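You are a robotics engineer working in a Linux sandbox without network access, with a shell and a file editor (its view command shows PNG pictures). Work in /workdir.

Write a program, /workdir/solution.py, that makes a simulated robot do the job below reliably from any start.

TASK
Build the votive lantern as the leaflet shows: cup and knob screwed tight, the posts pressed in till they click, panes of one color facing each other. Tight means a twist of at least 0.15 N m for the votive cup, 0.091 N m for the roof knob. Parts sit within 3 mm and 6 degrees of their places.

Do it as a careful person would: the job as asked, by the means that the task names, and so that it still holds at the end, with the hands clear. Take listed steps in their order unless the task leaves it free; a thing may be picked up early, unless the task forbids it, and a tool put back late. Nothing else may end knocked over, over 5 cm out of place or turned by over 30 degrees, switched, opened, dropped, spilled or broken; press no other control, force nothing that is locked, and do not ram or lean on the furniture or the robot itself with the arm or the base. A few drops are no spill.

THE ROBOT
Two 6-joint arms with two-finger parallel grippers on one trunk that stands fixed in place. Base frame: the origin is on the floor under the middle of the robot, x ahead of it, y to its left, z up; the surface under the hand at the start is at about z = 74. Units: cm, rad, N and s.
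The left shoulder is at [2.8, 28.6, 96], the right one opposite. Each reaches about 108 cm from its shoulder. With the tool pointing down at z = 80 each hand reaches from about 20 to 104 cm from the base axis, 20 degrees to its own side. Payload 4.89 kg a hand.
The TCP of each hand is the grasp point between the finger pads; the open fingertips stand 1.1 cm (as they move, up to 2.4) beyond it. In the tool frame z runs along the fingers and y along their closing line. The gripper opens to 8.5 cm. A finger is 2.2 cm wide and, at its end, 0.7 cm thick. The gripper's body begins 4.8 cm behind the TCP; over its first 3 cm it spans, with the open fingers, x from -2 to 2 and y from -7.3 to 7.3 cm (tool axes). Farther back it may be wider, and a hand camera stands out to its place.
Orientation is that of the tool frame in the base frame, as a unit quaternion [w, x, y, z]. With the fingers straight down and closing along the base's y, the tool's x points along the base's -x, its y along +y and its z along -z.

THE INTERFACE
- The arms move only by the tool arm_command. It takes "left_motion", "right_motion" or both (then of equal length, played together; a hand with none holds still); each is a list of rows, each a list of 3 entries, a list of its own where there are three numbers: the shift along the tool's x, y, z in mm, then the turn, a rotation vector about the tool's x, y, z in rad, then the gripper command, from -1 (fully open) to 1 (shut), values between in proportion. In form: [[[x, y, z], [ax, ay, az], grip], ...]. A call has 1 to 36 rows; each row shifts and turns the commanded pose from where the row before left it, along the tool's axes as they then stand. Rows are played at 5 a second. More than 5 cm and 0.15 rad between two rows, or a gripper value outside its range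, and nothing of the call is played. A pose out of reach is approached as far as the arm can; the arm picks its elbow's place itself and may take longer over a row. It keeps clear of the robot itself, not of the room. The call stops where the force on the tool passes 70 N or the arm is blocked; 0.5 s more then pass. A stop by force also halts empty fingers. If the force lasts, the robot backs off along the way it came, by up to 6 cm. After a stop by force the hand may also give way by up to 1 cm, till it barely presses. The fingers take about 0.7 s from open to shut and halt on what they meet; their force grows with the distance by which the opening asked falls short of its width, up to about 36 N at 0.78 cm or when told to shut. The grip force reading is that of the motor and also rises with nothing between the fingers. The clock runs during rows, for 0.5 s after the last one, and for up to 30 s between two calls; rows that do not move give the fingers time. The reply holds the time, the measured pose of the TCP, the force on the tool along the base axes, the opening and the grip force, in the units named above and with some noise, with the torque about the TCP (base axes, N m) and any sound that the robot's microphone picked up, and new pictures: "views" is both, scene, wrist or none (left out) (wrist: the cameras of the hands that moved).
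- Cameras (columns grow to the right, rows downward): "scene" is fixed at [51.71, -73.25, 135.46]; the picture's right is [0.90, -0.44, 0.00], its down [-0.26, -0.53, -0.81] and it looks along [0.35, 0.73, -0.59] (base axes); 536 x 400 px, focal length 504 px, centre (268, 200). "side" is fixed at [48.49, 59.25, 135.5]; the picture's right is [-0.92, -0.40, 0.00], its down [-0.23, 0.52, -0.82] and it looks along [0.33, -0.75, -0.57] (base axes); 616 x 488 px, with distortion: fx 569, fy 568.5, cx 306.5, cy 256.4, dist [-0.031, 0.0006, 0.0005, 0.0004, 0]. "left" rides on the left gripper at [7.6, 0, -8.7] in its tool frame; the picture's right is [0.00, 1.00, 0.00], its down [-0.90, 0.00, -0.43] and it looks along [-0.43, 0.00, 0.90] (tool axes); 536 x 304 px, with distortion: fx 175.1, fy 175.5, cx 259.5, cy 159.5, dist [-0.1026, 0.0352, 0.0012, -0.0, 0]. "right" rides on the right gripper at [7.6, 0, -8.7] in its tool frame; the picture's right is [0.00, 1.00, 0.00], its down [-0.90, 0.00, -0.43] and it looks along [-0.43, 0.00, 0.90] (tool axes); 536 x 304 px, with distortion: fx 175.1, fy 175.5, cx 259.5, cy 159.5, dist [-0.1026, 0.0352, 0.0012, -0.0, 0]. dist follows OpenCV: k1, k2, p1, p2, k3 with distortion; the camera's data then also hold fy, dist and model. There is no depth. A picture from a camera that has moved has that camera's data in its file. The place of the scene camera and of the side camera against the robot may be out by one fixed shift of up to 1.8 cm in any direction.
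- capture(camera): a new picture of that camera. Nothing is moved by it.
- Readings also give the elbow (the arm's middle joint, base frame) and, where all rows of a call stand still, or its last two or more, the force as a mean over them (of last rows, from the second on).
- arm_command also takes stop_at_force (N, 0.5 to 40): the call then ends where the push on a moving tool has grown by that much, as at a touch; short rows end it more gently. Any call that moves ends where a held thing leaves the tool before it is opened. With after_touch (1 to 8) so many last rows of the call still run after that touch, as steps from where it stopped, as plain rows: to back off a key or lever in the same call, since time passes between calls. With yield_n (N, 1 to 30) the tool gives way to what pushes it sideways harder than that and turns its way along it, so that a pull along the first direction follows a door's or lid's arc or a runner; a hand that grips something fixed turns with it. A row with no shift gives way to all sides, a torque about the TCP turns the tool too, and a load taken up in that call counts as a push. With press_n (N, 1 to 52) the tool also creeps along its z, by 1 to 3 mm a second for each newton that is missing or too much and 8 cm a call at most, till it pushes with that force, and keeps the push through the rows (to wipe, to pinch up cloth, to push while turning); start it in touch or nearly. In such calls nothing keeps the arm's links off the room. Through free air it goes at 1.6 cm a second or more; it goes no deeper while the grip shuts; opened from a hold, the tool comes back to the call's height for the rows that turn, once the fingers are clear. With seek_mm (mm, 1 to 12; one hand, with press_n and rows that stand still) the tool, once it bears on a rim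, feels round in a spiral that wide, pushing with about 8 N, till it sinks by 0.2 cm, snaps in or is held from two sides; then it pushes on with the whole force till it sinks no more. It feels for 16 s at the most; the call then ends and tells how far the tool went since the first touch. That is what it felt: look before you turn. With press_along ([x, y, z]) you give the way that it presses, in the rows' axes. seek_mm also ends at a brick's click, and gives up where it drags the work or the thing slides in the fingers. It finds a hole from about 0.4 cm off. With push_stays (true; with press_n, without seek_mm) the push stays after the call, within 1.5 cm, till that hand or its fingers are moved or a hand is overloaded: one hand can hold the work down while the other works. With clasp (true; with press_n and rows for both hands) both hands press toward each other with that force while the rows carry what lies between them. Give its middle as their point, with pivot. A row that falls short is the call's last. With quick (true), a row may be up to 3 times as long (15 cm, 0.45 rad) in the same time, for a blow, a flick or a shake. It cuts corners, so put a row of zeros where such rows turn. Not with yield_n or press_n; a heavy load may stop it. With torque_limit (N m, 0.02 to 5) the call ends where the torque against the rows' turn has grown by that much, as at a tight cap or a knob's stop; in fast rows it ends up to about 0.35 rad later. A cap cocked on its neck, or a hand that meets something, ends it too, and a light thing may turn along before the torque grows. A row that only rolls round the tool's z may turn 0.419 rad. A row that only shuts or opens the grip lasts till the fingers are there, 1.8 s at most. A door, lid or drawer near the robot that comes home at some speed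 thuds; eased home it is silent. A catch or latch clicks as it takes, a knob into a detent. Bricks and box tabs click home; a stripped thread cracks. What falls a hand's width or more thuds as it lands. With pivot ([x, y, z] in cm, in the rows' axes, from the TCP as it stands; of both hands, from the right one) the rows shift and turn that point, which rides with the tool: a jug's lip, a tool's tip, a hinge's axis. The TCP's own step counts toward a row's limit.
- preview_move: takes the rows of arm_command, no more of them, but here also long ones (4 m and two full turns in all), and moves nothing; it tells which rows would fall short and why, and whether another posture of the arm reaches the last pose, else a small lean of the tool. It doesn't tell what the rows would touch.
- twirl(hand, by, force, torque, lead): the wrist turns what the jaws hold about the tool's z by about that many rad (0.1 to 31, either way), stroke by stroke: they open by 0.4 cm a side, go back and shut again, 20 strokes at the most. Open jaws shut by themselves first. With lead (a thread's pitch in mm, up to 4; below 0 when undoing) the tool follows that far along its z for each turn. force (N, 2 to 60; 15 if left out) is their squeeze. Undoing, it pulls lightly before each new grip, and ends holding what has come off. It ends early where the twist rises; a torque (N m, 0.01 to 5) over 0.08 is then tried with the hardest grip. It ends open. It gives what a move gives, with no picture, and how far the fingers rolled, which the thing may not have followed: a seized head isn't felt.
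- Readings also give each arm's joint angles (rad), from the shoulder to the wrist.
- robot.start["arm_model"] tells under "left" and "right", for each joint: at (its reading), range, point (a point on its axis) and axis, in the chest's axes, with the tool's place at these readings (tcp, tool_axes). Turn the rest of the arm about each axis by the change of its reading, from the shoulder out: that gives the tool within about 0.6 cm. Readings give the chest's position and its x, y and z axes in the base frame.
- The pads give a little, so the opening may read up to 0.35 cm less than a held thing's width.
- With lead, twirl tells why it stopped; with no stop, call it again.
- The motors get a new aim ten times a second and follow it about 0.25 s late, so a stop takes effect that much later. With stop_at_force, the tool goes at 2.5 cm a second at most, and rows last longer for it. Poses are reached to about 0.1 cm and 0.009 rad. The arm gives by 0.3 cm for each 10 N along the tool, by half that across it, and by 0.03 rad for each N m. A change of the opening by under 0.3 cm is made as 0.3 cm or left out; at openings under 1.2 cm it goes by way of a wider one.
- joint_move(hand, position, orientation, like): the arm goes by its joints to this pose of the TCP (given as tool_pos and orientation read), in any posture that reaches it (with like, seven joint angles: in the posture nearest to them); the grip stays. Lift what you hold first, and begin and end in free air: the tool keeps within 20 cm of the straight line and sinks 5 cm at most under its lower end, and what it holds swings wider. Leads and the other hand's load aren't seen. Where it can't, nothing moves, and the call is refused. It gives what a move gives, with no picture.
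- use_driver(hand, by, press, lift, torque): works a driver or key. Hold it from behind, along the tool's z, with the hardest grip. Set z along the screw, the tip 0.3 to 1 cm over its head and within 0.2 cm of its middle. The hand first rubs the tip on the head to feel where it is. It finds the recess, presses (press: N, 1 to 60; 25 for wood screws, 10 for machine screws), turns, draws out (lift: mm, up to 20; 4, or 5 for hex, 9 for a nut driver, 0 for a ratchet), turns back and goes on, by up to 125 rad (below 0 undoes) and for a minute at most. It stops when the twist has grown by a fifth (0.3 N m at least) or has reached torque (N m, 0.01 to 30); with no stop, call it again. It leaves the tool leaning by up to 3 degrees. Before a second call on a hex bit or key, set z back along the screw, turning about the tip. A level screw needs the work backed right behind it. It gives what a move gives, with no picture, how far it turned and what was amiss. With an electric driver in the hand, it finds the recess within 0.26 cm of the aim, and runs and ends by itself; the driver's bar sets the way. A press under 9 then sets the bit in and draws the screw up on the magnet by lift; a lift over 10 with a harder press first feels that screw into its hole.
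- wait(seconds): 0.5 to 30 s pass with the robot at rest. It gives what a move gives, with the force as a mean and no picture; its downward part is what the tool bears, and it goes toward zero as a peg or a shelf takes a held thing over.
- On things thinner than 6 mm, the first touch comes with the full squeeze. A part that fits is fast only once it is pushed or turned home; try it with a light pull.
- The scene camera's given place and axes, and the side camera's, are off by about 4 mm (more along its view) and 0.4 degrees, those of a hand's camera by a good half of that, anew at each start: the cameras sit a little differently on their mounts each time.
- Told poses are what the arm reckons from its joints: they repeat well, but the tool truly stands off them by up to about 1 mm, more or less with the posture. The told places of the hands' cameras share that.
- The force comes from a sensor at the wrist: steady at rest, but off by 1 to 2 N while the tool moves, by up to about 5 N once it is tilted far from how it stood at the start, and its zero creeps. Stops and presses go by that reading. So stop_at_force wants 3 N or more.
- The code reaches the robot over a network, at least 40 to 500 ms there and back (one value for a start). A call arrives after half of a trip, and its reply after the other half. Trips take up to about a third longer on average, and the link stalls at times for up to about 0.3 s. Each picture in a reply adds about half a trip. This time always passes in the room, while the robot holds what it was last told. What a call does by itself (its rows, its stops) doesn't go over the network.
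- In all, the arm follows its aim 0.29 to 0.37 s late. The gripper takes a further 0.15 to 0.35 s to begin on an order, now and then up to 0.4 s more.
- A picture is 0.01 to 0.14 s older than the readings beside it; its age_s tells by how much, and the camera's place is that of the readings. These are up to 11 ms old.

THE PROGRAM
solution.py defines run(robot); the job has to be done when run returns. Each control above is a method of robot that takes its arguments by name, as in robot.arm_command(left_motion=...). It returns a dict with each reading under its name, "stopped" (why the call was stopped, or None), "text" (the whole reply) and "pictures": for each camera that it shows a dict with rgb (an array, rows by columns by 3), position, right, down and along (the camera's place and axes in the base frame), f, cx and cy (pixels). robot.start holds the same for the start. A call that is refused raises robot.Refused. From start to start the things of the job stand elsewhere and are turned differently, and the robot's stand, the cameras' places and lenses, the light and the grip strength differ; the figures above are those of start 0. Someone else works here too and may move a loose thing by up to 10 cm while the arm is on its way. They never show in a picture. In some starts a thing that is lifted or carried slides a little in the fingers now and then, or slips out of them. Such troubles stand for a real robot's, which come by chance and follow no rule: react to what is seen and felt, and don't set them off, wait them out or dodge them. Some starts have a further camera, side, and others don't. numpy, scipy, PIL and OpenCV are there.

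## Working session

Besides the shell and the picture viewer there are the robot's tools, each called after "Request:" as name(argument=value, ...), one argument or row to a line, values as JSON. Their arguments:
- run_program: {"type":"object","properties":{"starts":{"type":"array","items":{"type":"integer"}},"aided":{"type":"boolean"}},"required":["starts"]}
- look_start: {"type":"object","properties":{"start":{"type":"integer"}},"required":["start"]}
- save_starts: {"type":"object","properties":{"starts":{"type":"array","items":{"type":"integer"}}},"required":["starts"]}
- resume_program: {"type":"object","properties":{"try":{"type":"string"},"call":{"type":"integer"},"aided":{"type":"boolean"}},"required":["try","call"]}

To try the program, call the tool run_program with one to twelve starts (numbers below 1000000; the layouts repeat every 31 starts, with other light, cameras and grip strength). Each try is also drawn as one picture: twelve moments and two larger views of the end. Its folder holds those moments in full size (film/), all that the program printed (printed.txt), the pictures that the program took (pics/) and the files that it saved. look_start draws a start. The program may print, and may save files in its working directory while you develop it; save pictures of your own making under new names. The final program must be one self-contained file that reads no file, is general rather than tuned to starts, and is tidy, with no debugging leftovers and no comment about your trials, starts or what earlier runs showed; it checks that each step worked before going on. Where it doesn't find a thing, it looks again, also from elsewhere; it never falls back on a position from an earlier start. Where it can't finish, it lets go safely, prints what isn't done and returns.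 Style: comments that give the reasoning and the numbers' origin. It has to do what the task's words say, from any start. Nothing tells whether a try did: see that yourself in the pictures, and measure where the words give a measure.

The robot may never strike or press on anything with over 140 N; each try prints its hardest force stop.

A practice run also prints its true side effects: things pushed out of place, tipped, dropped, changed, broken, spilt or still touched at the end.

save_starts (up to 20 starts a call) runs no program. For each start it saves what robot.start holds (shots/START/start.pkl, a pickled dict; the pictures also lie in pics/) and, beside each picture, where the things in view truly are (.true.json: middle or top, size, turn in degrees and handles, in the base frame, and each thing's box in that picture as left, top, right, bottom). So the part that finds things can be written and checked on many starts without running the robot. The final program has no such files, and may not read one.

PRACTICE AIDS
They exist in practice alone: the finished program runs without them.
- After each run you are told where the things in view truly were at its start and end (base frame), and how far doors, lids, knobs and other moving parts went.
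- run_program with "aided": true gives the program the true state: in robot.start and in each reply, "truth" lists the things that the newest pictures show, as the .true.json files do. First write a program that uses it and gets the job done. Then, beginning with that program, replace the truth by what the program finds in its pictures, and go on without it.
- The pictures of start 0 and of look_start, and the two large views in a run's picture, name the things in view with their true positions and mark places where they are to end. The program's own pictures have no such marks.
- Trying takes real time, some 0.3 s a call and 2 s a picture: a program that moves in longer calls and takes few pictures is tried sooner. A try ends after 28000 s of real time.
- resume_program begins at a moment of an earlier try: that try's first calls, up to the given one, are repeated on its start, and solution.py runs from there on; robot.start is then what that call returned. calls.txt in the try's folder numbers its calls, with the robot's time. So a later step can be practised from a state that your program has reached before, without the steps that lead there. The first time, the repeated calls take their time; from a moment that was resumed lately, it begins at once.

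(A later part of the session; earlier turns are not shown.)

View /workdir/runs/046_start151/film.png

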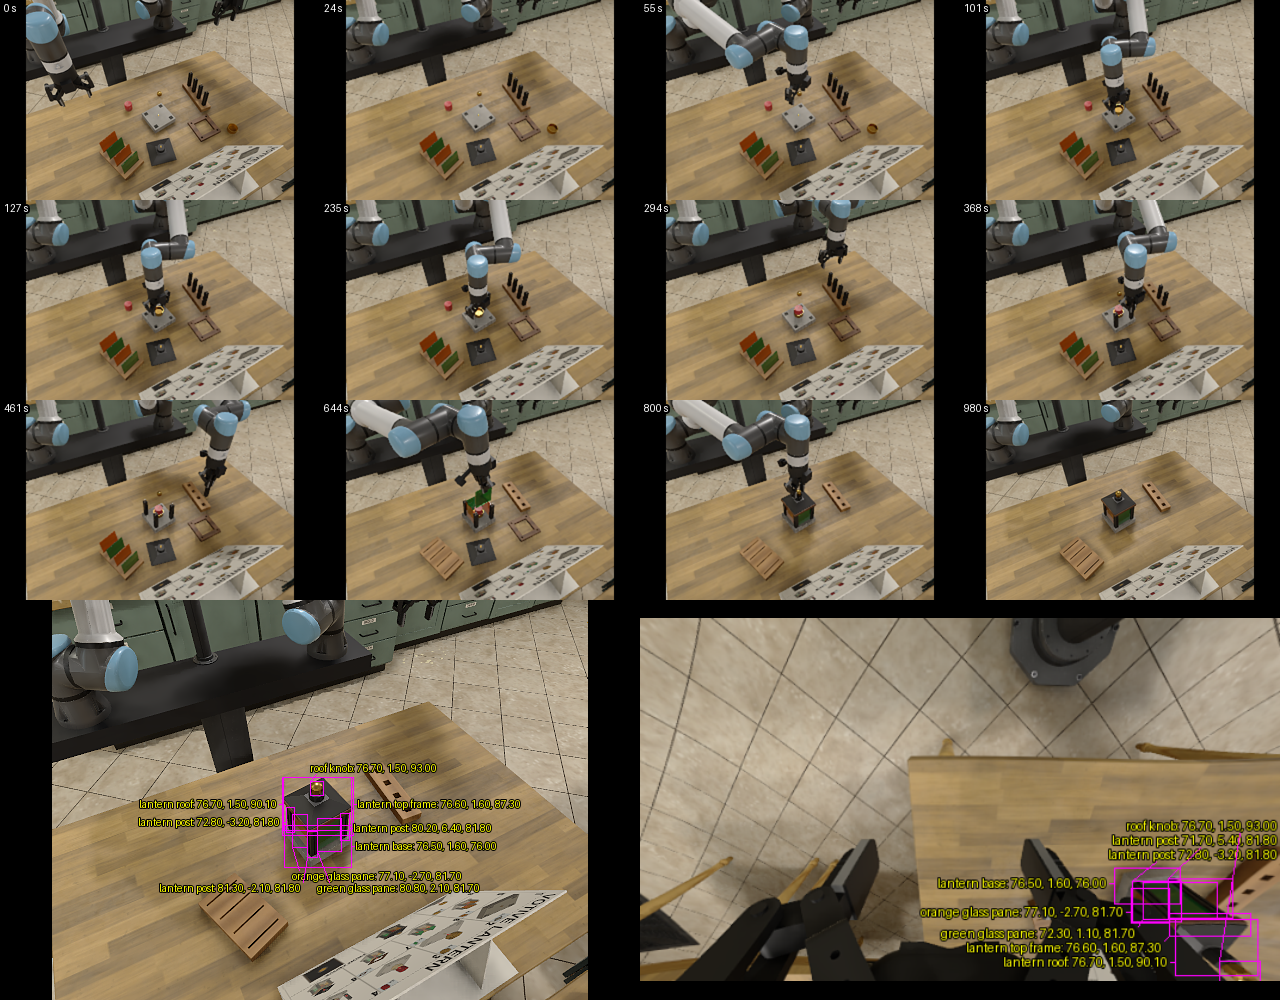

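Request:
run_program(
  starts=[152,153,154,155,156,157,158,159,160,161,162],
)

```text
start 152: the program ran to its end; ended at 1036 s after 346 calls; force stops 0; side effects: none; picture: runs/047_start152/film.png
truly, at the start (base frame, cm): lantern base middle [79.2, -6.4, 76.0], turned -87.0 degrees; votive candle middle [76.1, -36.0, 76.1], turned 65.0 degrees; orange glass pane middle [65.1, -22.2, 79.3], turned -83.0 degrees; green glass pane middle [69.5, -21.7, 79.3], turned -83.0 degrees; orange glass pane middle [73.9, -21.1, 79.3], turned -83.0 degrees; green glass pane middle [78.2, -20.5, 79.3], turned -83.0 degrees; lantern top frame middle [94.0, 10.8, 74.6], turned -103.0 degrees; lantern roof middle [92.5, -9.8, 76.8], turned -92.0 degrees; votive cup middle [66.3, -5.0, 75.7], turned -113.0 degrees; lantern post middle [65.9, 11.6, 80.5], turned -4.0 degrees; lantern post middle [70.9, 11.3, 80.5], turned -4.0 degrees; lantern post middle [75.8, 10.9, 80.5], turned -4.0 degrees; lantern post middle [80.8, 10.6, 80.5], turned -4.0 degrees; roof knob middle [61.5, -11.9, 75.0], turned -102.0 degrees; glass pane holder middle [71.7, -21.4, 75.1], turned -83.0 degrees; lantern post holder middle [73.3, 11.1, 75.2], turned -4.0 degrees
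truly, at the end (base frame, cm): lantern base middle [78.3, 0.5, 76.0], turned -89.0 degrees; votive candle middle [78.3, 0.6, 80.8], turned 66.0 degrees; orange glass pane middle [78.3, 4.8, 81.7], turned 1.0 degrees; green glass pane middle [74.0, 0.5, 81.7], turned -89.0 degrees; orange glass pane middle [78.4, -3.7, 81.7], turned 1.0 degrees; green glass pane middle [82.6, 0.6, 81.7], turned -89.0 degrees; lantern top frame middle [78.3, 0.6, 87.3], turned -89.0 degrees; lantern roof middle [78.2, 0.7, 90.1], turned -89.0 degrees; votive cup middle [78.3, 0.5, 78.7], turned -29.0 degrees; lantern post middle [82.7, -3.7, 81.8], turned 1.0 degrees; lantern post middle [82.6, 4.9, 81.8], turned 1.0 degrees; lantern post middle [74.1, -3.8, 81.8], turned 1.0 degrees; lantern post middle [73.9, 4.8, 81.8], turned 1.0 degrees; roof knob middle [78.2, 0.7, 93.0], turned -91.0 degrees
Looking for the base.
The cup is tight: 0.24 N m.
The knob is tight: 0.13 N m.
The lantern is built.

start 153: the program ran to its end; ended at 1096 s after 426 calls; force stops 0; side effects: none; picture: runs/047_start153/film.png
truly, at the start (base frame, cm): lantern base middle [62.9, -1.1, 76.0], turned 116.0 degrees; votive candle middle [64.9, -14.5, 76.1], turned -89.0 degrees; orange glass pane middle [74.6, -27.1, 79.3], turned -83.0 degrees; green glass pane middle [79.0, -26.6, 79.3], turned -83.0 degrees; orange glass pane middle [83.3, -26.1, 79.3], turned -83.0 degrees; green glass pane middle [87.7, -25.6, 79.3], turned -83.0 degrees; lantern top frame middle [92.7, 5.9, 74.6], turned -84.0 degrees; lantern roof middle [90.3, -8.9, 76.8], turned -79.0 degrees; votive cup middle [81.2, 6.2, 75.7], turned 3.0 degrees; lantern post middle [71.0, 22.3, 80.5],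 turned -18.0 degrees; lantern post middle [75.8, 20.8, 80.5], turned -18.0 degrees; lantern post middle [80.5, 19.2, 80.5], turned -18.0 degrees; lantern post middle [85.3, 17.7, 80.5], turned -18.0 degrees; roof knob middle [79.2, -2.8, 75.0], turned -153.0 degrees; lantern post holder middle [78.1, 20.0, 75.2], turned -18.0 degrees; glass pane holder middle [81.2, -26.3, 75.1], turned -83.0 degrees
truly, at the end (base frame, cm): lantern base middle [62.9, -1.0, 76.0], turned 116.0 degrees; votive candle middle [62.9, -1.1, 80.8], turned -96.0 degrees; orange glass pane middle [61.0, 2.8, 81.7], turned 26.0 degrees; green glass pane middle [59.0, -3.0, 81.7], turned -64.0 degrees; orange glass pane middle [64.8, -4.9, 81.7], turned 26.0 degrees; green glass pane middle [66.7, 0.9, 81.7], turned -64.0 degrees; lantern top frame middle [62.9, -1.1, 87.3], turned -64.0 degrees; lantern roof middle [62.9, -1.1, 90.1], turned -63.0 degrees; votive cup middle [62.9, -1.0, 78.7], turned 17.0 degrees; lantern post middle [68.6, -3.0, 81.8], turned -64.0 degrees; lantern post middle [64.8, 4.7, 81.8], turned -64.0 degrees; lantern post middle [60.9, -6.8, 81.8], turned -64.0 degrees; lantern post middle [57.1, 0.9, 81.8], turned -64.0 degrees; roof knob middle [62.9, -1.1, 93.0], turned -149.0 degrees
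Trouble: the cup slipped out of the left hand.
Looking for the cup.
The cup is tight: 0.20 N m.
Looking for the candle.
The post stopped 1.1 cm over its seat; trying again.
The knob is tight: 0.13 N m.
The lantern is built.

start 154: the program ran to its end; ended at 1036 s after 354 calls; force stops 0; side effects: none; picture: runs/047_start154/film.png
truly, at the start (base frame, cm): lantern base middle [62.6, 3.1, 76.0], turned 114.0 degrees; votive candle middle [81.2, 1.7, 76.1], turned -149.0 degrees; orange glass pane middle [77.7, -20.0, 79.3], turned -79.0 degrees; green glass pane middle [82.0, -19.1, 79.3], turned -79.0 degrees; orange glass pane middle [86.3, -18.3, 79.3], turned -79.0 degrees; green glass pane middle [90.6, -17.4, 79.3], turned -79.0 degrees; lantern top frame middle [90.9, 19.4, 74.6], turned -94.0 degrees; lantern roof middle [92.0, 0.2, 76.8], turned -172.0 degrees; votive cup middle [68.4, -18.5, 75.7], turned 114.0 degrees; lantern post middle [63.3, 33.6, 80.5], turned -14.0 degrees; lantern post middle [68.2, 32.4, 80.5], turned -14.0 degrees; lantern post middle [73.0, 31.1, 80.5], turned -14.0 degrees; lantern post middle [77.9, 29.9, 80.5], turned -14.0 degrees; roof knob middle [66.6, 22.4, 75.0], turned 103.0 degrees; lantern post holder middle [70.6, 31.8, 75.2], turned -14.0 degrees; glass pane holder middle [84.1, -18.7, 75.1], turned -79.0 degrees
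truly, at the end (base frame, cm): lantern base middle [62.6, 3.2, 76.0], turned 114.0 degrees; votive candle middle [62.5, 3.2, 80.8], turned -155.0 degrees; orange glass pane middle [60.9, 7.1, 81.7], turned 24.0 degrees; green glass pane middle [58.7, 1.5, 81.7], turned -66.0 degrees; orange glass pane middle [64.3, -0.7, 81.7], turned 24.0 degrees; green glass pane middle [66.6, 4.9, 81.7], turned -66.0 degrees; lantern top frame middle [62.6, 3.1, 87.3], turned -67.0 degrees; lantern roof middle [62.6, 3.1, 90.1], turned -156.0 degrees; votive cup middle [62.6, 3.2, 78.7], turned 121.0 degrees; lantern post middle [68.2, 1.0, 81.8], turned 23.0 degrees; lantern post middle [64.8, 8.9, 81.8], turned 24.0 degrees; lantern post middle [60.3, -2.5, 81.8], turned 23.0 degrees; lantern post middle [56.9, 5.4, 81.8], turned 23.0 degrees; roof knob middle [62.6, 3.1, 93.0], turned 103.0 degrees; lantern post holder middle [70.6, 31.8, 75.2], turned -14.0 degrees
The cup is tight: 0.20 N m.
The knob is tight: 0.16 N m.
The lantern is built.

start 155: the program ran to its end; ended at 1022 s after 372 calls; force stops 0; side effects: none; picture: runs/047_start155/film.png
truly, at the start (base frame, cm): lantern base middle [79.6, -5.2, 76.0], turned 177.0 degrees; votive candle middle [78.7, -18.8, 76.1], turned -48.0 degrees; orange glass pane middle [74.1, -37.8, 79.3], turned -63.0 degrees; green glass pane middle [78.0, -35.8, 79.3], turned -63.0 degrees; orange glass pane middle [82.0, -33.8, 79.3], turned -63.0 degrees; green glass pane middle [85.9, -31.8, 79.3], turned -63.0 degrees; lantern top frame middle [97.2, -2.6, 74.6], turned -85.0 degrees; lantern roof middle [94.9, -16.2, 76.8], turned -83.0 degrees; votive cup middle [83.2, 25.5, 75.7], turned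 41.0 degrees; lantern post middle [72.8, 9.4, 80.5], turned 6.0 degrees; lantern post middle [77.8, 9.9, 80.5], turned 6.0 degrees; lantern post middle [82.7, 10.5, 80.5], turned 6.0 degrees; lantern post middle [87.7, 11.0, 80.5], turned 6.0 degrees; roof knob middle [91.2, 23.1, 75.0], turned -152.0 degrees; lantern post holder middle [80.2, 10.2, 75.2], turned 6.0 degrees; glass pane holder middle [80.0, -34.8, 75.1], turned -63.0 degrees
truly, at the end (base frame, cm): lantern base middle [79.7, -5.2, 76.0], turned 178.0 degrees; votive candle middle [79.7, -5.2, 80.8], turned -50.0 degrees; orange glass pane middle [79.9, -0.9, 81.7], turned -2.0 degrees; green glass pane middle [75.4, -5.0, 81.7], turned -92.0 degrees; orange glass pane middle [79.5, -9.5, 81.7], turned -2.0 degrees; green glass pane middle [84.0, -5.4, 81.7], turned -92.0 degrees; lantern top frame middle [79.7, -5.2, 87.3], turned -92.0 degrees; lantern roof middle [79.7, -5.2, 90.1], turned -92.0 degrees; votive cup middle [79.7, -5.2, 78.7], turned 46.0 degrees; lantern post middle [84.2, -1.1, 81.8], turned -2.0 degrees; lantern post middle [83.8, -9.7, 81.8], turned -2.0 degrees; lantern post middle [75.6, -0.7, 81.8], turned -2.0 degrees; lantern post middle [75.2, -9.3, 81.8], turned -2.0 degrees; roof knob middle [79.7, -5.2, 93.0], turned -145.0 degrees
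The cup is tight: 0.22 N m.
The knob is tight: 0.14 N m.
The lantern is built.

start 156: the program ran to its end; ended at 1049 s after 339 calls; force stops 0; side effects: none; picture: runs/047_start156/film.png
truly, at the start (base frame, cm): lantern base middle [78.2, -3.6, 76.0], turned -86.0 degrees; votive candle middle [57.8, -3.2, 76.1], turned 42.0 degrees; orange glass pane middle [83.4, -26.3, 79.3], turned -88.0 degrees; green glass pane middle [87.8, -26.2, 79.3], turned -88.0 degrees; orange glass pane middle [92.2, -26.0, 79.3], turned -88.0 degrees; green glass pane middle [96.6, -25.8, 79.3], turned -88.0 degrees; lantern top frame middle [94.2, 4.0, 74.6], turned -177.0 degrees; lantern roof middle [94.6, -10.9, 76.8], turned -100.0 degrees; votive cup middle [67.4, 28.2, 75.7], turned -28.0 degrees; lantern post middle [79.1, 25.2, 80.5], turned -27.0 degrees; lantern post middle [83.5, 22.9, 80.5], turned -27.0 degrees; lantern post middle [88.0, 20.6, 80.5], turned -27.0 degrees; lantern post middle [92.4, 18.3, 80.5], turned -27.0 degrees; roof knob middle [71.5, -15.9, 75.0], turned -114.0 degrees; lantern post holder middle [85.8, 21.7, 75.2], turned -27.0 degrees
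truly, at the end (base frame, cm): lantern base middle [78.2, -3.4, 76.0], turned -87.0 degrees; votive candle middle [78.2, -3.4, 80.8], turned 44.0 degrees; orange glass pane middle [78.0, 0.9, 81.7], turned 3.0 degrees; green glass pane middle [73.9, -3.7, 81.7], turned -87.0 degrees; orange glass pane middle [78.4, -7.7, 81.7], turned 3.0 degrees; green glass pane middle [82.5, -3.2, 81.7], turned -87.0 degrees; lantern top frame middle [78.1, -3.4, 87.3], turned -177.0 degrees; lantern roof middle [78.0, -3.3, 90.1], turned -87.0 degrees; votive cup middle [78.2, -3.4, 78.7], turned -15.0 degrees; lantern post middle [82.7, -7.5, 81.8], turned 3.0 degrees; lantern post middle [82.3, 1.1, 81.8], turned 3.0 degrees; lantern post middle [74.1, -8.0, 81.8], turned 3.0 degrees; lantern post middle [73.7, 0.6, 81.8], turned 3.0 degrees; roof knob middle [78.0, -3.3, 93.0], turned -105.0 degrees
The cup is tight: 0.22 N m.
The knob is tight: 0.13 N m.
The lantern is built.

start 157: the program ran to its end; ended at 944 s after 319 calls; force stops 0; side effects: none; picture: runs/047_start157/film.png
truly, at the start (base frame, cm): lantern base middle [64.3, 13.1, 76.0], turned 88.0 degrees; votive candle middle [69.0, -16.4, 76.1], turned 16.0 degrees; orange glass pane middle [84.1, -23.8, 79.3], turned -94.0 degrees; green glass pane middle [88.5, -24.1, 79.3], turned -94.0 degrees; orange glass pane middle [92.9, -24.4, 79.3], turned -94.0 degrees; green glass pane middle [97.3, -24.8, 79.3], turned -94.0 degrees; lantern top frame middle [80.6, 2.7, 74.6], turned -116.0 degrees; lantern roof middle [96.1, -7.7, 76.8], turned -90.0 degrees; votive cup middle [91.1, 26.5, 75.7], turned -35.0 degrees; lantern post middle [75.7, 16.3, 80.5], turned -4.0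 degrees; lantern post middle [80.6, 16.0, 80.5], turned -4.0 degrees; lantern post middle [85.6, 15.6, 80.5], turned -4.0 degrees; lantern post middle [90.6, 15.3, 80.5], turned -4.0 degrees; roof knob middle [81.0, -13.8, 75.0], turned -60.0 degrees; lantern post holder middle [83.1, 15.8, 75.2], turned -4.0 degrees; glass pane holder middle [90.7, -24.3, 75.1], turned -94.0 degrees
truly, at the end (base frame, cm): lantern base middle [64.3, 13.2, 76.0], turned 88.0 degrees; votive candle middle [64.3, 13.2, 80.8], turned 15.0 degrees; orange glass pane middle [64.5, 17.5, 81.7], turned 178.0 degrees; green glass pane middle [60.0, 13.3, 81.7], turned -92.0 degrees; orange glass pane middle [64.2, 8.9, 81.7], turned 178.0 degrees; green glass pane middle [68.6, 13.0, 81.7], turned -92.0 degrees; lantern top frame middle [64.3, 13.2, 87.3], turned -92.0 degrees; lantern roof middle [64.2, 13.3, 90.1], turned -91.0 degrees; votive cup middle [64.3, 13.2, 78.7], turned -25.0 degrees; lantern post middle [68.8, 17.3, 81.8], turned -2.0 degrees; lantern post middle [68.5, 8.7, 81.8], turned -2.0 degrees; lantern post middle [60.2, 17.6, 81.8], turned -2.0 degrees; lantern post middle [59.9, 9.0, 81.8], turned -2.0 degrees; roof knob middle [64.2, 13.3, 93.0], turned -56.0 degrees
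The cup is tight: 0.22 N m.
The knob is tight: 0.15 N m.
The lantern is built.

start 158: the program ran to its end; ended at 1049 s after 362 calls; force stops 0; side effects: none; picture: runs/047_start158/film.png
truly, at the start (base frame, cm): lantern base middle [61.3, -9.5, 76.0], turned -13.0 degrees; votive candle middle [87.7, -30.3, 76.1], turned 19.0 degrees; orange glass pane middle [64.6, -30.3, 79.3], turned -72.0 degrees; green glass pane middle [68.7, -28.9, 79.3], turned -72.0 degrees; orange glass pane middle [72.9, -27.6, 79.3], turned -72.0 degrees; green glass pane middle [77.1, -26.3, 79.3], turned -72.0 degrees; lantern top frame middle [90.0, 5.3, 74.6], turned -83.0 degrees; lantern roof middle [93.6, -10.0, 76.8], turned -75.0 degrees; votive cup middle [61.4, 7.7, 75.7], turned 132.0 degrees; lantern post middle [77.8, 22.2, 80.5], turned -22.0 degrees; lantern post middle [82.4, 20.4, 80.5], turned -22.0 degrees; lantern post middle [87.1, 18.5, 80.5], turned -22.0 degrees; lantern post middle [91.7, 16.7, 80.5], turned -22.0 degrees; roof knob middle [72.2, -16.0, 75.0], turned 165.0 degrees; glass pane holder middle [70.8, -28.3, 75.1], turned -72.0 degrees; lantern post holder middle [84.7, 19.5, 75.2], turned -22.0 degrees
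truly, at the end (base frame, cm): lantern base middle [61.3, -9.5, 76.0], turned -13.0 degrees; votive candle middle [61.3, -9.5, 80.8], turned 21.0 degrees; orange glass pane middle [57.1, -8.5, 81.7], turned -103.0 degrees; green glass pane middle [60.3, -13.7, 81.7], turned -13.0 degrees; orange glass pane middle [65.5, -10.5, 81.7], turned -103.0 degrees; green glass pane middle [62.3, -5.2, 81.7], turned -13.0 degrees; lantern top frame middle [61.3, -9.5, 87.3], turned -103.0 degrees; lantern roof middle [61.3, -9.4, 90.1], turned -102.0 degrees; votive cup middle [61.3, -9.5, 78.7], turned 144.0 degrees; lantern post middle [66.5, -6.2, 81.8], turned -13.0 degrees; lantern post middle [64.5, -14.6, 81.8], turned -13.0 degrees; lantern post middle [58.1, -4.3, 81.8], turned -13.0 degrees; lantern post middle [56.2, -12.7, 81.8], turned -13.0 degrees; roof knob middle [61.3, -9.4, 93.0], turned 147.0 degrees
The cup is tight: 0.23 N m.
The knob is tight: 0.13 N m.
The lantern is built.

start 159: the program ran to its end; ended at 985 s after 373 calls; force stops 0; side effects: none; picture: runs/047_start159/film.png
truly, at the start (base frame, cm): lantern base middle [76.2, 5.4, 76.0], turned -80.0 degrees; votive candle middle [59.9, 8.1, 76.1], turned 138.0 degrees; orange glass pane middle [80.2, -18.7, 79.3], turned -109.0 degrees; green glass pane middle [84.4, -20.1, 79.3], turned -109.0 degrees; orange glass pane middle [88.5, -21.6, 79.3], turned -109.0 degrees; green glass pane middle [92.7, -23.0, 79.3], turned -109.0 degrees; lantern top frame middle [93.0, 13.5, 74.6], turned -100.0 degrees; lantern roof middle [92.3, -5.1, 76.8], turned 8.0 degrees; votive cup middle [63.8, -5.1, 75.7], turned 97.0 degrees; lantern post middle [68.7, 25.6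, 80.5], turned 10.0 degrees; lantern post middle [73.6, 26.5, 80.5], turned 10.0 degrees; lantern post middle [78.6, 27.3, 80.5], turned 10.0 degrees; lantern post middle [83.5, 28.2, 80.5], turned 10.0 degrees; roof knob middle [98.5, 34.0, 75.0], turned 28.0 degrees; glass pane holder middle [86.4, -20.9, 75.1], turned -109.0 degrees; lantern post holder middle [76.1, 26.9, 75.2], turned 10.0 degrees
truly, at the end (base frame, cm): lantern base middle [76.3, 5.4, 76.0], turned -79.0 degrees; votive candle middle [76.3, 5.4, 80.8], turned 134.0 degrees; orange glass pane middle [75.5, 9.6, 81.7], turned -169.0 degrees; green glass pane middle [72.1, 4.7, 81.7], turned -79.0 degrees; orange glass pane middle [77.1, 1.1, 81.7], turned -169.0 degrees; green glass pane middle [80.5, 6.2, 81.7], turned -80.0 degrees; lantern top frame middle [76.3, 5.5, 87.3], turned -79.0 degrees; lantern roof middle [76.3, 5.5, 90.1], turned 11.0 degrees; votive cup middle [76.3, 5.4, 78.7], turned 104.0 degrees; lantern post middle [81.3, 2.0, 81.8], turned 11.0 degrees; lantern post middle [79.7, 10.4, 81.8], turned 10.0 degrees; lantern post middle [72.8, 0.4, 81.8], turned 11.0 degrees; lantern post middle [71.3, 8.8, 81.8], turned 11.0 degrees; roof knob middle [76.3, 5.5, 93.0], turned 33.0 degrees
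The cup is tight: 0.21 N m.
The orange pane stopped 9.7 cm over its seat; trying again.
The knob is tight: 0.15 N m.
The lantern is built.

start 160: the program ran to its end; ended at 990 s after 366 calls; force stops 0; side effects: none; picture: runs/047_start160/film.png
truly, at the start (base frame, cm): lantern base middle [77.0, -4.0, 76.0], turned 23.0 degrees; votive candle middle [62.9, 3.2, 76.1], turned -34.0 degrees; orange glass pane middle [66.5, -20.5, 79.3], turned -122.0 degrees; green glass pane middle [70.2, -22.9, 79.3], turned -122.0 degrees; orange glass pane middle [74.0, -25.3, 79.3], turned -122.0 degrees; green glass pane middle [77.7, -27.6, 79.3], turned -122.0 degrees; lantern top frame middle [93.1, 7.1, 74.6], turned 91.0 degrees; lantern roof middle [93.9, -7.8, 76.8], turned -101.0 degrees; votive cup middle [93.2, 18.6, 75.7], turned -180.0 degrees; lantern post middle [67.6, 17.0, 80.5], turned -17.0 degrees; lantern post middle [72.3, 15.5, 80.5], turned -17.0 degrees; lantern post middle [77.1, 14.1, 80.5], turned -17.0 degrees; lantern post middle [81.9, 12.7, 80.5], turned -17.0 degrees; roof knob middle [59.9, -9.1, 75.0], turned -145.0 degrees; lantern post holder middle [74.7, 14.8, 75.2], turned -17.0 degrees; glass pane holder middle [72.1, -24.1, 75.1], turned -122.0 degrees
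truly, at the end (base frame, cm): lantern base middle [77.1, -4.0, 76.0], turned 22.0 degrees; votive candle middle [77.0, -4.0, 80.8], turned -42.0 degrees; orange glass pane middle [75.4, 0.0, 81.7], turned -157.0 degrees; green glass pane middle [73.0, -5.6, 81.7], turned -68.0 degrees; orange glass pane middle [78.7, -8.0, 81.7], turned -157.0 degrees; green glass pane middle [81.0, -2.4, 81.7], turned -67.0 degrees; lantern top frame middle [77.0, -4.1, 87.3], turned 112.0 degrees; lantern roof middle [77.1, -4.1, 90.1], turned -68.0 degrees; votive cup middle [77.1, -4.0, 78.7], turned -177.0 degrees; lantern post middle [82.7, -6.3, 81.8], turned -68.0 degrees; lantern post middle [79.4, 1.6, 81.8], turned 22.0 degrees; lantern post middle [74.7, -9.6, 81.8], turned 22.0 degrees; lantern post middle [71.4, -1.7, 81.8], turned 22.0 degrees; roof knob middle [77.1, -4.1, 93.0], turned -132.0 degrees
The cup is tight: 0.20 N m.
The post stopped 1.1 cm over its seat; trying again.
The knob is tight: 0.13 N m.
The lantern is built.

start 161: the program ran to its end; ended at 1101 s after 359 calls; force stops 0; side effects: none; picture: runs/047_start161/film.png
truly, at the start (base frame, cm): lantern base middle [61.6, -7.6, 76.0], turned -176.0 degrees; votive candle middle [74.3, -14.0, 76.1], turned -78.0 degrees; orange glass pane middle [63.3, -39.2, 79.3], turned -81.0 degrees; green glass pane middle [67.6, -38.4, 79.3], turned -81.0 degrees; orange glass pane middle [72.0, -37.7, 79.3], turned -81.0 degrees; green glass pane middle [76.3, -37.0, 79.3], turned -81.0 degrees; lantern top frame middle [90.3, -5.8, 74.6], turned -96.0 degrees; lantern roof middle [87.9, -21.5, 76.8], turned -125.0 degrees; votive cup middle [65.8, 11.1, 75.7], turned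 164.0 degrees; lantern post middle [74.6, 8.3, 80.5], turned -9.0 degrees; lantern post middle [79.6, 7.6, 80.5], turned -9.0 degrees; lantern post middle [84.5, 6.8, 80.5], turned -9.0 degrees; lantern post middle [89.5, 6.1, 80.5], turned -9.0 degrees; roof knob middle [99.6, 8.4, 75.0], turned 118.0 degrees; glass pane holder middle [69.8, -38.1, 75.1], turned -81.0 degrees; lantern post holder middle [82.1, 7.2, 75.2], turned -9.0 degrees
truly, at the end (base frame, cm): lantern base middle [61.7, -7.5, 76.0], turned -176.0 degrees; votive candle middle [61.6, -7.5, 80.8], turned -74.0 degrees; orange glass pane middle [61.4, -3.2, 81.7], turned 4.0 degrees; green glass pane middle [57.4, -7.9, 81.7], turned -86.0 degrees; orange glass pane middle [62.0, -11.9, 81.7], turned 4.0 degrees; green glass pane middle [66.0, -7.2, 81.7], turned -86.0 degrees; lantern top frame middle [61.7, -7.5, 87.3], turned -86.0 degrees; lantern roof middle [61.7, -7.5, 90.1], turned -86.0 degrees; votive cup middle [61.7, -7.5, 78.7], turned 178.0 degrees; lantern post middle [66.3, -11.5, 81.8], turned 4.0 degrees; lantern post middle [65.6, -2.9, 81.8], turned 4.0 degrees; lantern post middle [57.7, -12.1, 81.8], turned 4.0 degrees; lantern post middle [57.1, -3.6, 81.8], turned 4.0 degrees; roof knob middle [61.7, -7.5, 93.0], turned 126.0 degrees; glass pane holder middle [69.7, -38.1, 75.1], turned -81.0 degrees
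The cup is tight: 0.22 N m.
The post stopped 1.0 cm over its seat; trying again.
The knob is tight: 0.14 N m.
The lantern is built.

start 162: the program ran to its end; ended at 1035 s after 383 calls; force stops 0; side effects: none; picture: runs/047_start162/film.png
truly, at the start (base frame, cm): lantern base middle [65.1, 0.9, 76.0], turned -53.0 degrees; votive candle middle [63.8, -18.5, 76.1], turned 118.0 degrees; orange glass pane middle [75.9, -29.5, 79.3], turned -103.0 degrees; green glass pane middle [80.2, -30.4, 79.3], turned -103.0 degrees; orange glass pane middle [84.5, -31.4, 79.3], turned -103.0 degrees; green glass pane middle [88.7, -32.4, 79.3], turned -103.0 degrees; lantern top frame middle [90.6, 2.7, 74.6], turned -59.0 degrees; lantern roof middle [87.5, -14.9, 76.8], turned -17.0 degrees; votive cup middle [72.5, 26.2, 75.7], turned 56.0 degrees; lantern post middle [79.1, 15.4, 80.5], turned 3.0 degrees; lantern post middle [84.1, 15.7, 80.5], turned 3.0 degrees; lantern post middle [89.1, 16.0, 80.5], turned 3.0 degrees; lantern post middle [94.1, 16.4, 80.5], turned 3.0 degrees; roof knob middle [78.6, 0.0, 75.0], turned -84.0 degrees; glass pane holder middle [82.3, -30.9, 75.1], turned -103.0 degrees; lantern post holder middle [86.6, 15.9, 75.2], turned 3.0 degrees
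truly, at the end (base frame, cm): lantern base middle [65.1, 0.9, 76.0], turned -53.0 degrees; votive candle middle [65.1, 0.9, 80.8], turned 125.0 degrees; orange glass pane middle [62.5, 4.3, 81.7], turned -143.0 degrees; green glass pane middle [61.7, -1.7, 81.7], turned -53.0 degrees; orange glass pane middle [67.8, -2.5, 81.7], turned -143.0 degrees; green glass pane middle [68.5, 3.5, 81.7], turned -53.0 degrees; lantern top frame middle [65.1, 0.8, 87.3], turned -53.0 degrees; lantern roof middle [65.1, 0.8, 90.1], turned -53.0 degrees; votive cup middle [65.1, 0.9, 78.7], turned 60.0 degrees; lantern post middle [71.1, 0.1, 81.8], turned 37.0 degrees; lantern post middle [65.9, 7.0, 81.8], turned 37.0 degrees; lantern post middle [64.3, -5.1, 81.8], turned 37.0 degrees; lantern post middle [59.1, 1.7, 81.8], turned 37.0 degrees; roof knob middle [65.1, 0.8, 93.0], turned -85.0 degrees
The cup is tight: 0.22 N m.
The orange pane stopped 9.9 cm over its seat; trying again.
The knob is tight: 0.14 N m.
The lantern is built.
```

Request:
run_program(
  starts=[133,104],
)

```text
start 133: the program ran to its end; ended at 1216 s after 533 calls; force stops 0; side effects: none; picture: runs/048_start133/film.png
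truly, at the start (base frame, cm): lantern base middle [64.0, -23.1, 76.0], turned 90.0 degrees; votive candle middle [71.2, -7.1, 76.1], turned 138.0 degrees; orange glass pane middle [84.0, -28.3, 79.3], turned -102.0 degrees; green glass pane middle [88.3, -29.2, 79.3], turned -102.0 degrees; orange glass pane middle [92.6, -30.2, 79.3], turned -102.0 degrees; green glass pane middle [96.9, -31.1, 79.3], turned -102.0 degrees; lantern top frame middle [88.0, -9.9, 74.6], turned -59.0 degrees; lantern roof middle [66.6, 4.7, 76.8], turned 176.0 degrees; votive cup middle [65.7, 16.4, 75.7], turned 20.0 degrees; lantern post middle [78.1, 13.4, 80.5], turned 0.0 degrees; lantern post middle [83.1, 13.4, 80.5], turned 0.0 degrees; lantern post middle [88.1, 13.4, 80.5], turned 0.0 degrees; lantern post middle [93.1, 13.5, 80.5], turned 0.0 degrees; roof knob middle [83.7, 23.1, 75.0], turned -133.0 degrees; lantern post holder middle [85.6, 13.4, 75.2], turned 0.0 degrees
truly, at the end (base frame, cm): lantern base middle [64.0, -23.0, 76.0], turned 90.0 degrees; votive candle middle [64.0, -23.0, 80.8], turned 138.0 degrees; orange glass pane middle [64.0, -18.7, 81.7], turned -180.0 degrees; green glass pane middle [59.7, -23.0, 81.7], turned -90.0 degrees; orange glass pane middle [64.0, -27.4, 81.7], turned -180.0 degrees; green glass pane middle [68.3, -23.1, 81.7], turned -90.0 degrees; lantern top frame middle [64.0, -23.1, 87.3], turned -90.0 degrees; lantern roof middle [64.0, -23.2, 90.1], turned -180.0 degrees; votive cup middle [64.0, -23.0, 78.7], turned 30.0 degrees; lantern post middle [68.3, -18.7, 81.8], turned 0.0 degrees; lantern post middle [68.3, -27.3, 81.8], turned 0.0 degrees; lantern post middle [59.7, -18.7, 81.8], turned 0.0 degrees; lantern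 post middle [59.7, -27.3, 81.8], turned 0.0 degrees; roof knob middle [64.0, -23.2, 93.0], turned -109.0 degrees
The cup is tight: 0.23 N m.
Trouble: the post slipped out of the left hand.
Looking for the post.
The post stopped 1.1 cm over its seat; trying again.
The orange pane stopped 9.7 cm over its seat; trying again.
Trouble: the knob slipped out of the left hand.
Looking for the knob.
The knob stopped 0.4 cm over its seat; trying again.
The knob stopped 0.5 cm over its seat; trying again.
The knob stopped 0.5 cm over its seat; trying again.
The knob stopped 0.4 cm over its seat; trying again.
The knob is tight: 0.16 N m.
The lantern is built.

start 104: the program ran to its end; ended at 1045 s after 362 calls; force stops 0; side effects: none; picture: runs/048_start104/film.png
truly, at the start (base frame, cm): lantern base middle [60.4, -17.4, 76.0], turned -23.0 degrees; votive candle middle [98.1, -38.5, 76.1], turned -127.0 degrees; orange glass pane middle [74.0, -36.2, 79.3], turned -94.0 degrees; green glass pane middle [78.4, -36.5, 79.3], turned -94.0 degrees; orange glass pane middle [82.8, -36.9, 79.3], turned -94.0 degrees; green glass pane middle [87.2, -37.2, 79.3], turned -94.0 degrees; lantern top frame middle [94.2, -6.3, 74.6], turned -82.0 degrees; lantern roof middle [93.5, -23.2, 76.8], turned 87.0 degrees; votive cup middle [73.5, -24.5, 75.7], turned 127.0 degrees; lantern post middle [66.2, 3.6, 80.5], turned 6.0 degrees; lantern post middle [71.2, 4.1, 80.5], turned 6.0 degrees; lantern post middle [76.2, 4.7, 80.5], turned 6.0 degrees; lantern post middle [81.1, 5.2, 80.5], turned 6.0 degrees; roof knob middle [89.1, 12.5, 75.0], turned -164.0 degrees; glass pane holder middle [80.6, -36.7, 75.1], turned -94.0 degrees; lantern post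 holder middle [73.7, 4.4, 75.2], turned 6.0 degrees
truly, at the end (base frame, cm): lantern base middle [60.3, -17.5, 76.0], turned -22.0 degrees; votive candle middle [60.2, -17.5, 80.8], turned -135.0 degrees; orange glass pane middle [56.3, -15.9, 81.7], turned -112.0 degrees; green glass pane middle [58.6, -21.5, 81.7], turned -22.0 degrees; orange glass pane middle [64.3, -19.1, 81.7], turned -112.0 degrees; green glass pane middle [61.9, -13.6, 81.7], turned -22.0 degrees; lantern top frame middle [60.3, -17.5, 87.3], turned -113.0 degrees; lantern roof middle [60.3, -17.5, 90.1], turned 66.0 degrees; votive cup middle [60.3, -17.5, 78.7], turned 146.0 degrees; lantern post middle [65.9, -15.2, 81.8], turned -22.0 degrees; lantern post middle [62.6, -23.1, 81.8], turned -22.0 degrees; lantern post middle [57.9, -11.9, 81.8], turned -22.0 degrees; lantern post middle [54.7, -19.9, 81.8], turned -22.0 degrees; roof knob middle [60.3, -17.5, 93.0], turned -165.0 degrees
The cup is tight: 0.21 N m.
The post stopped 1.1 cm over its seat; trying again.
The knob is tight: 0.15 N m.
The lantern is built.
```

```bash
cd /workdir; sed -n 1,36p solution.py; grep -n -i -E "start [0-9]|trial|debug|todo|open\(|pickle|truth|earlier run" solution.py; python3 -m pyflakes solution.py 2>&1 | head; md5sum solution.py
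```

```text
"""Builds the votive lantern of the leaflet with a two-armed robot.

The parts are found in the hand cameras' pictures by their colour and placed
exactly by fitting their outlines. Each is picked with whichever hand and lean
reaches both it and its seat, measured again in the fingers over the seat, and
lowered by touch. Every step is checked before the next one begins.

Units are cm, rad and N. A pose is a 4 x 4 matrix in the robot's base frame.
"""
import collections
import functools
import itertools
import math

import cv2
import numpy as np
from numpy.linalg import inv as inverse
from scipy.ndimage import map_coordinates
from scipy.spatial import ConvexHull
from scipy.spatial.distance import cdist
from scipy.spatial.transform import Rotation

TABLE = 74.0                      # height of the work top, as the task gives it
SIDE = {"left": 1, "right": -1}   # sign of y on each hand's own side
UP = np.array([0.0, 0.0, 1.0])
QUARTER = math.pi / 2
ANY_WAY = np.array([[math.cos(k * math.pi / 12), math.sin(k * math.pi / 12), 0] for k in range(24)])
ALONG_X, ALONG_Y, SQUARELY = ANY_WAY[::12], ANY_WAY[6::12], ANY_WAY[::6]   # level directions


class Trouble(Exception):
    """A step did not go as it should; the text says what was seen or felt."""


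# ---------------------------------------------------------------- geometry

1221:        count for most; those in which it can rest; and tilted ones, by trial and error.
python3.13: No module named pyflakes
1ddb50b73c0bae76954f4b95adeb2599  solution.py
```

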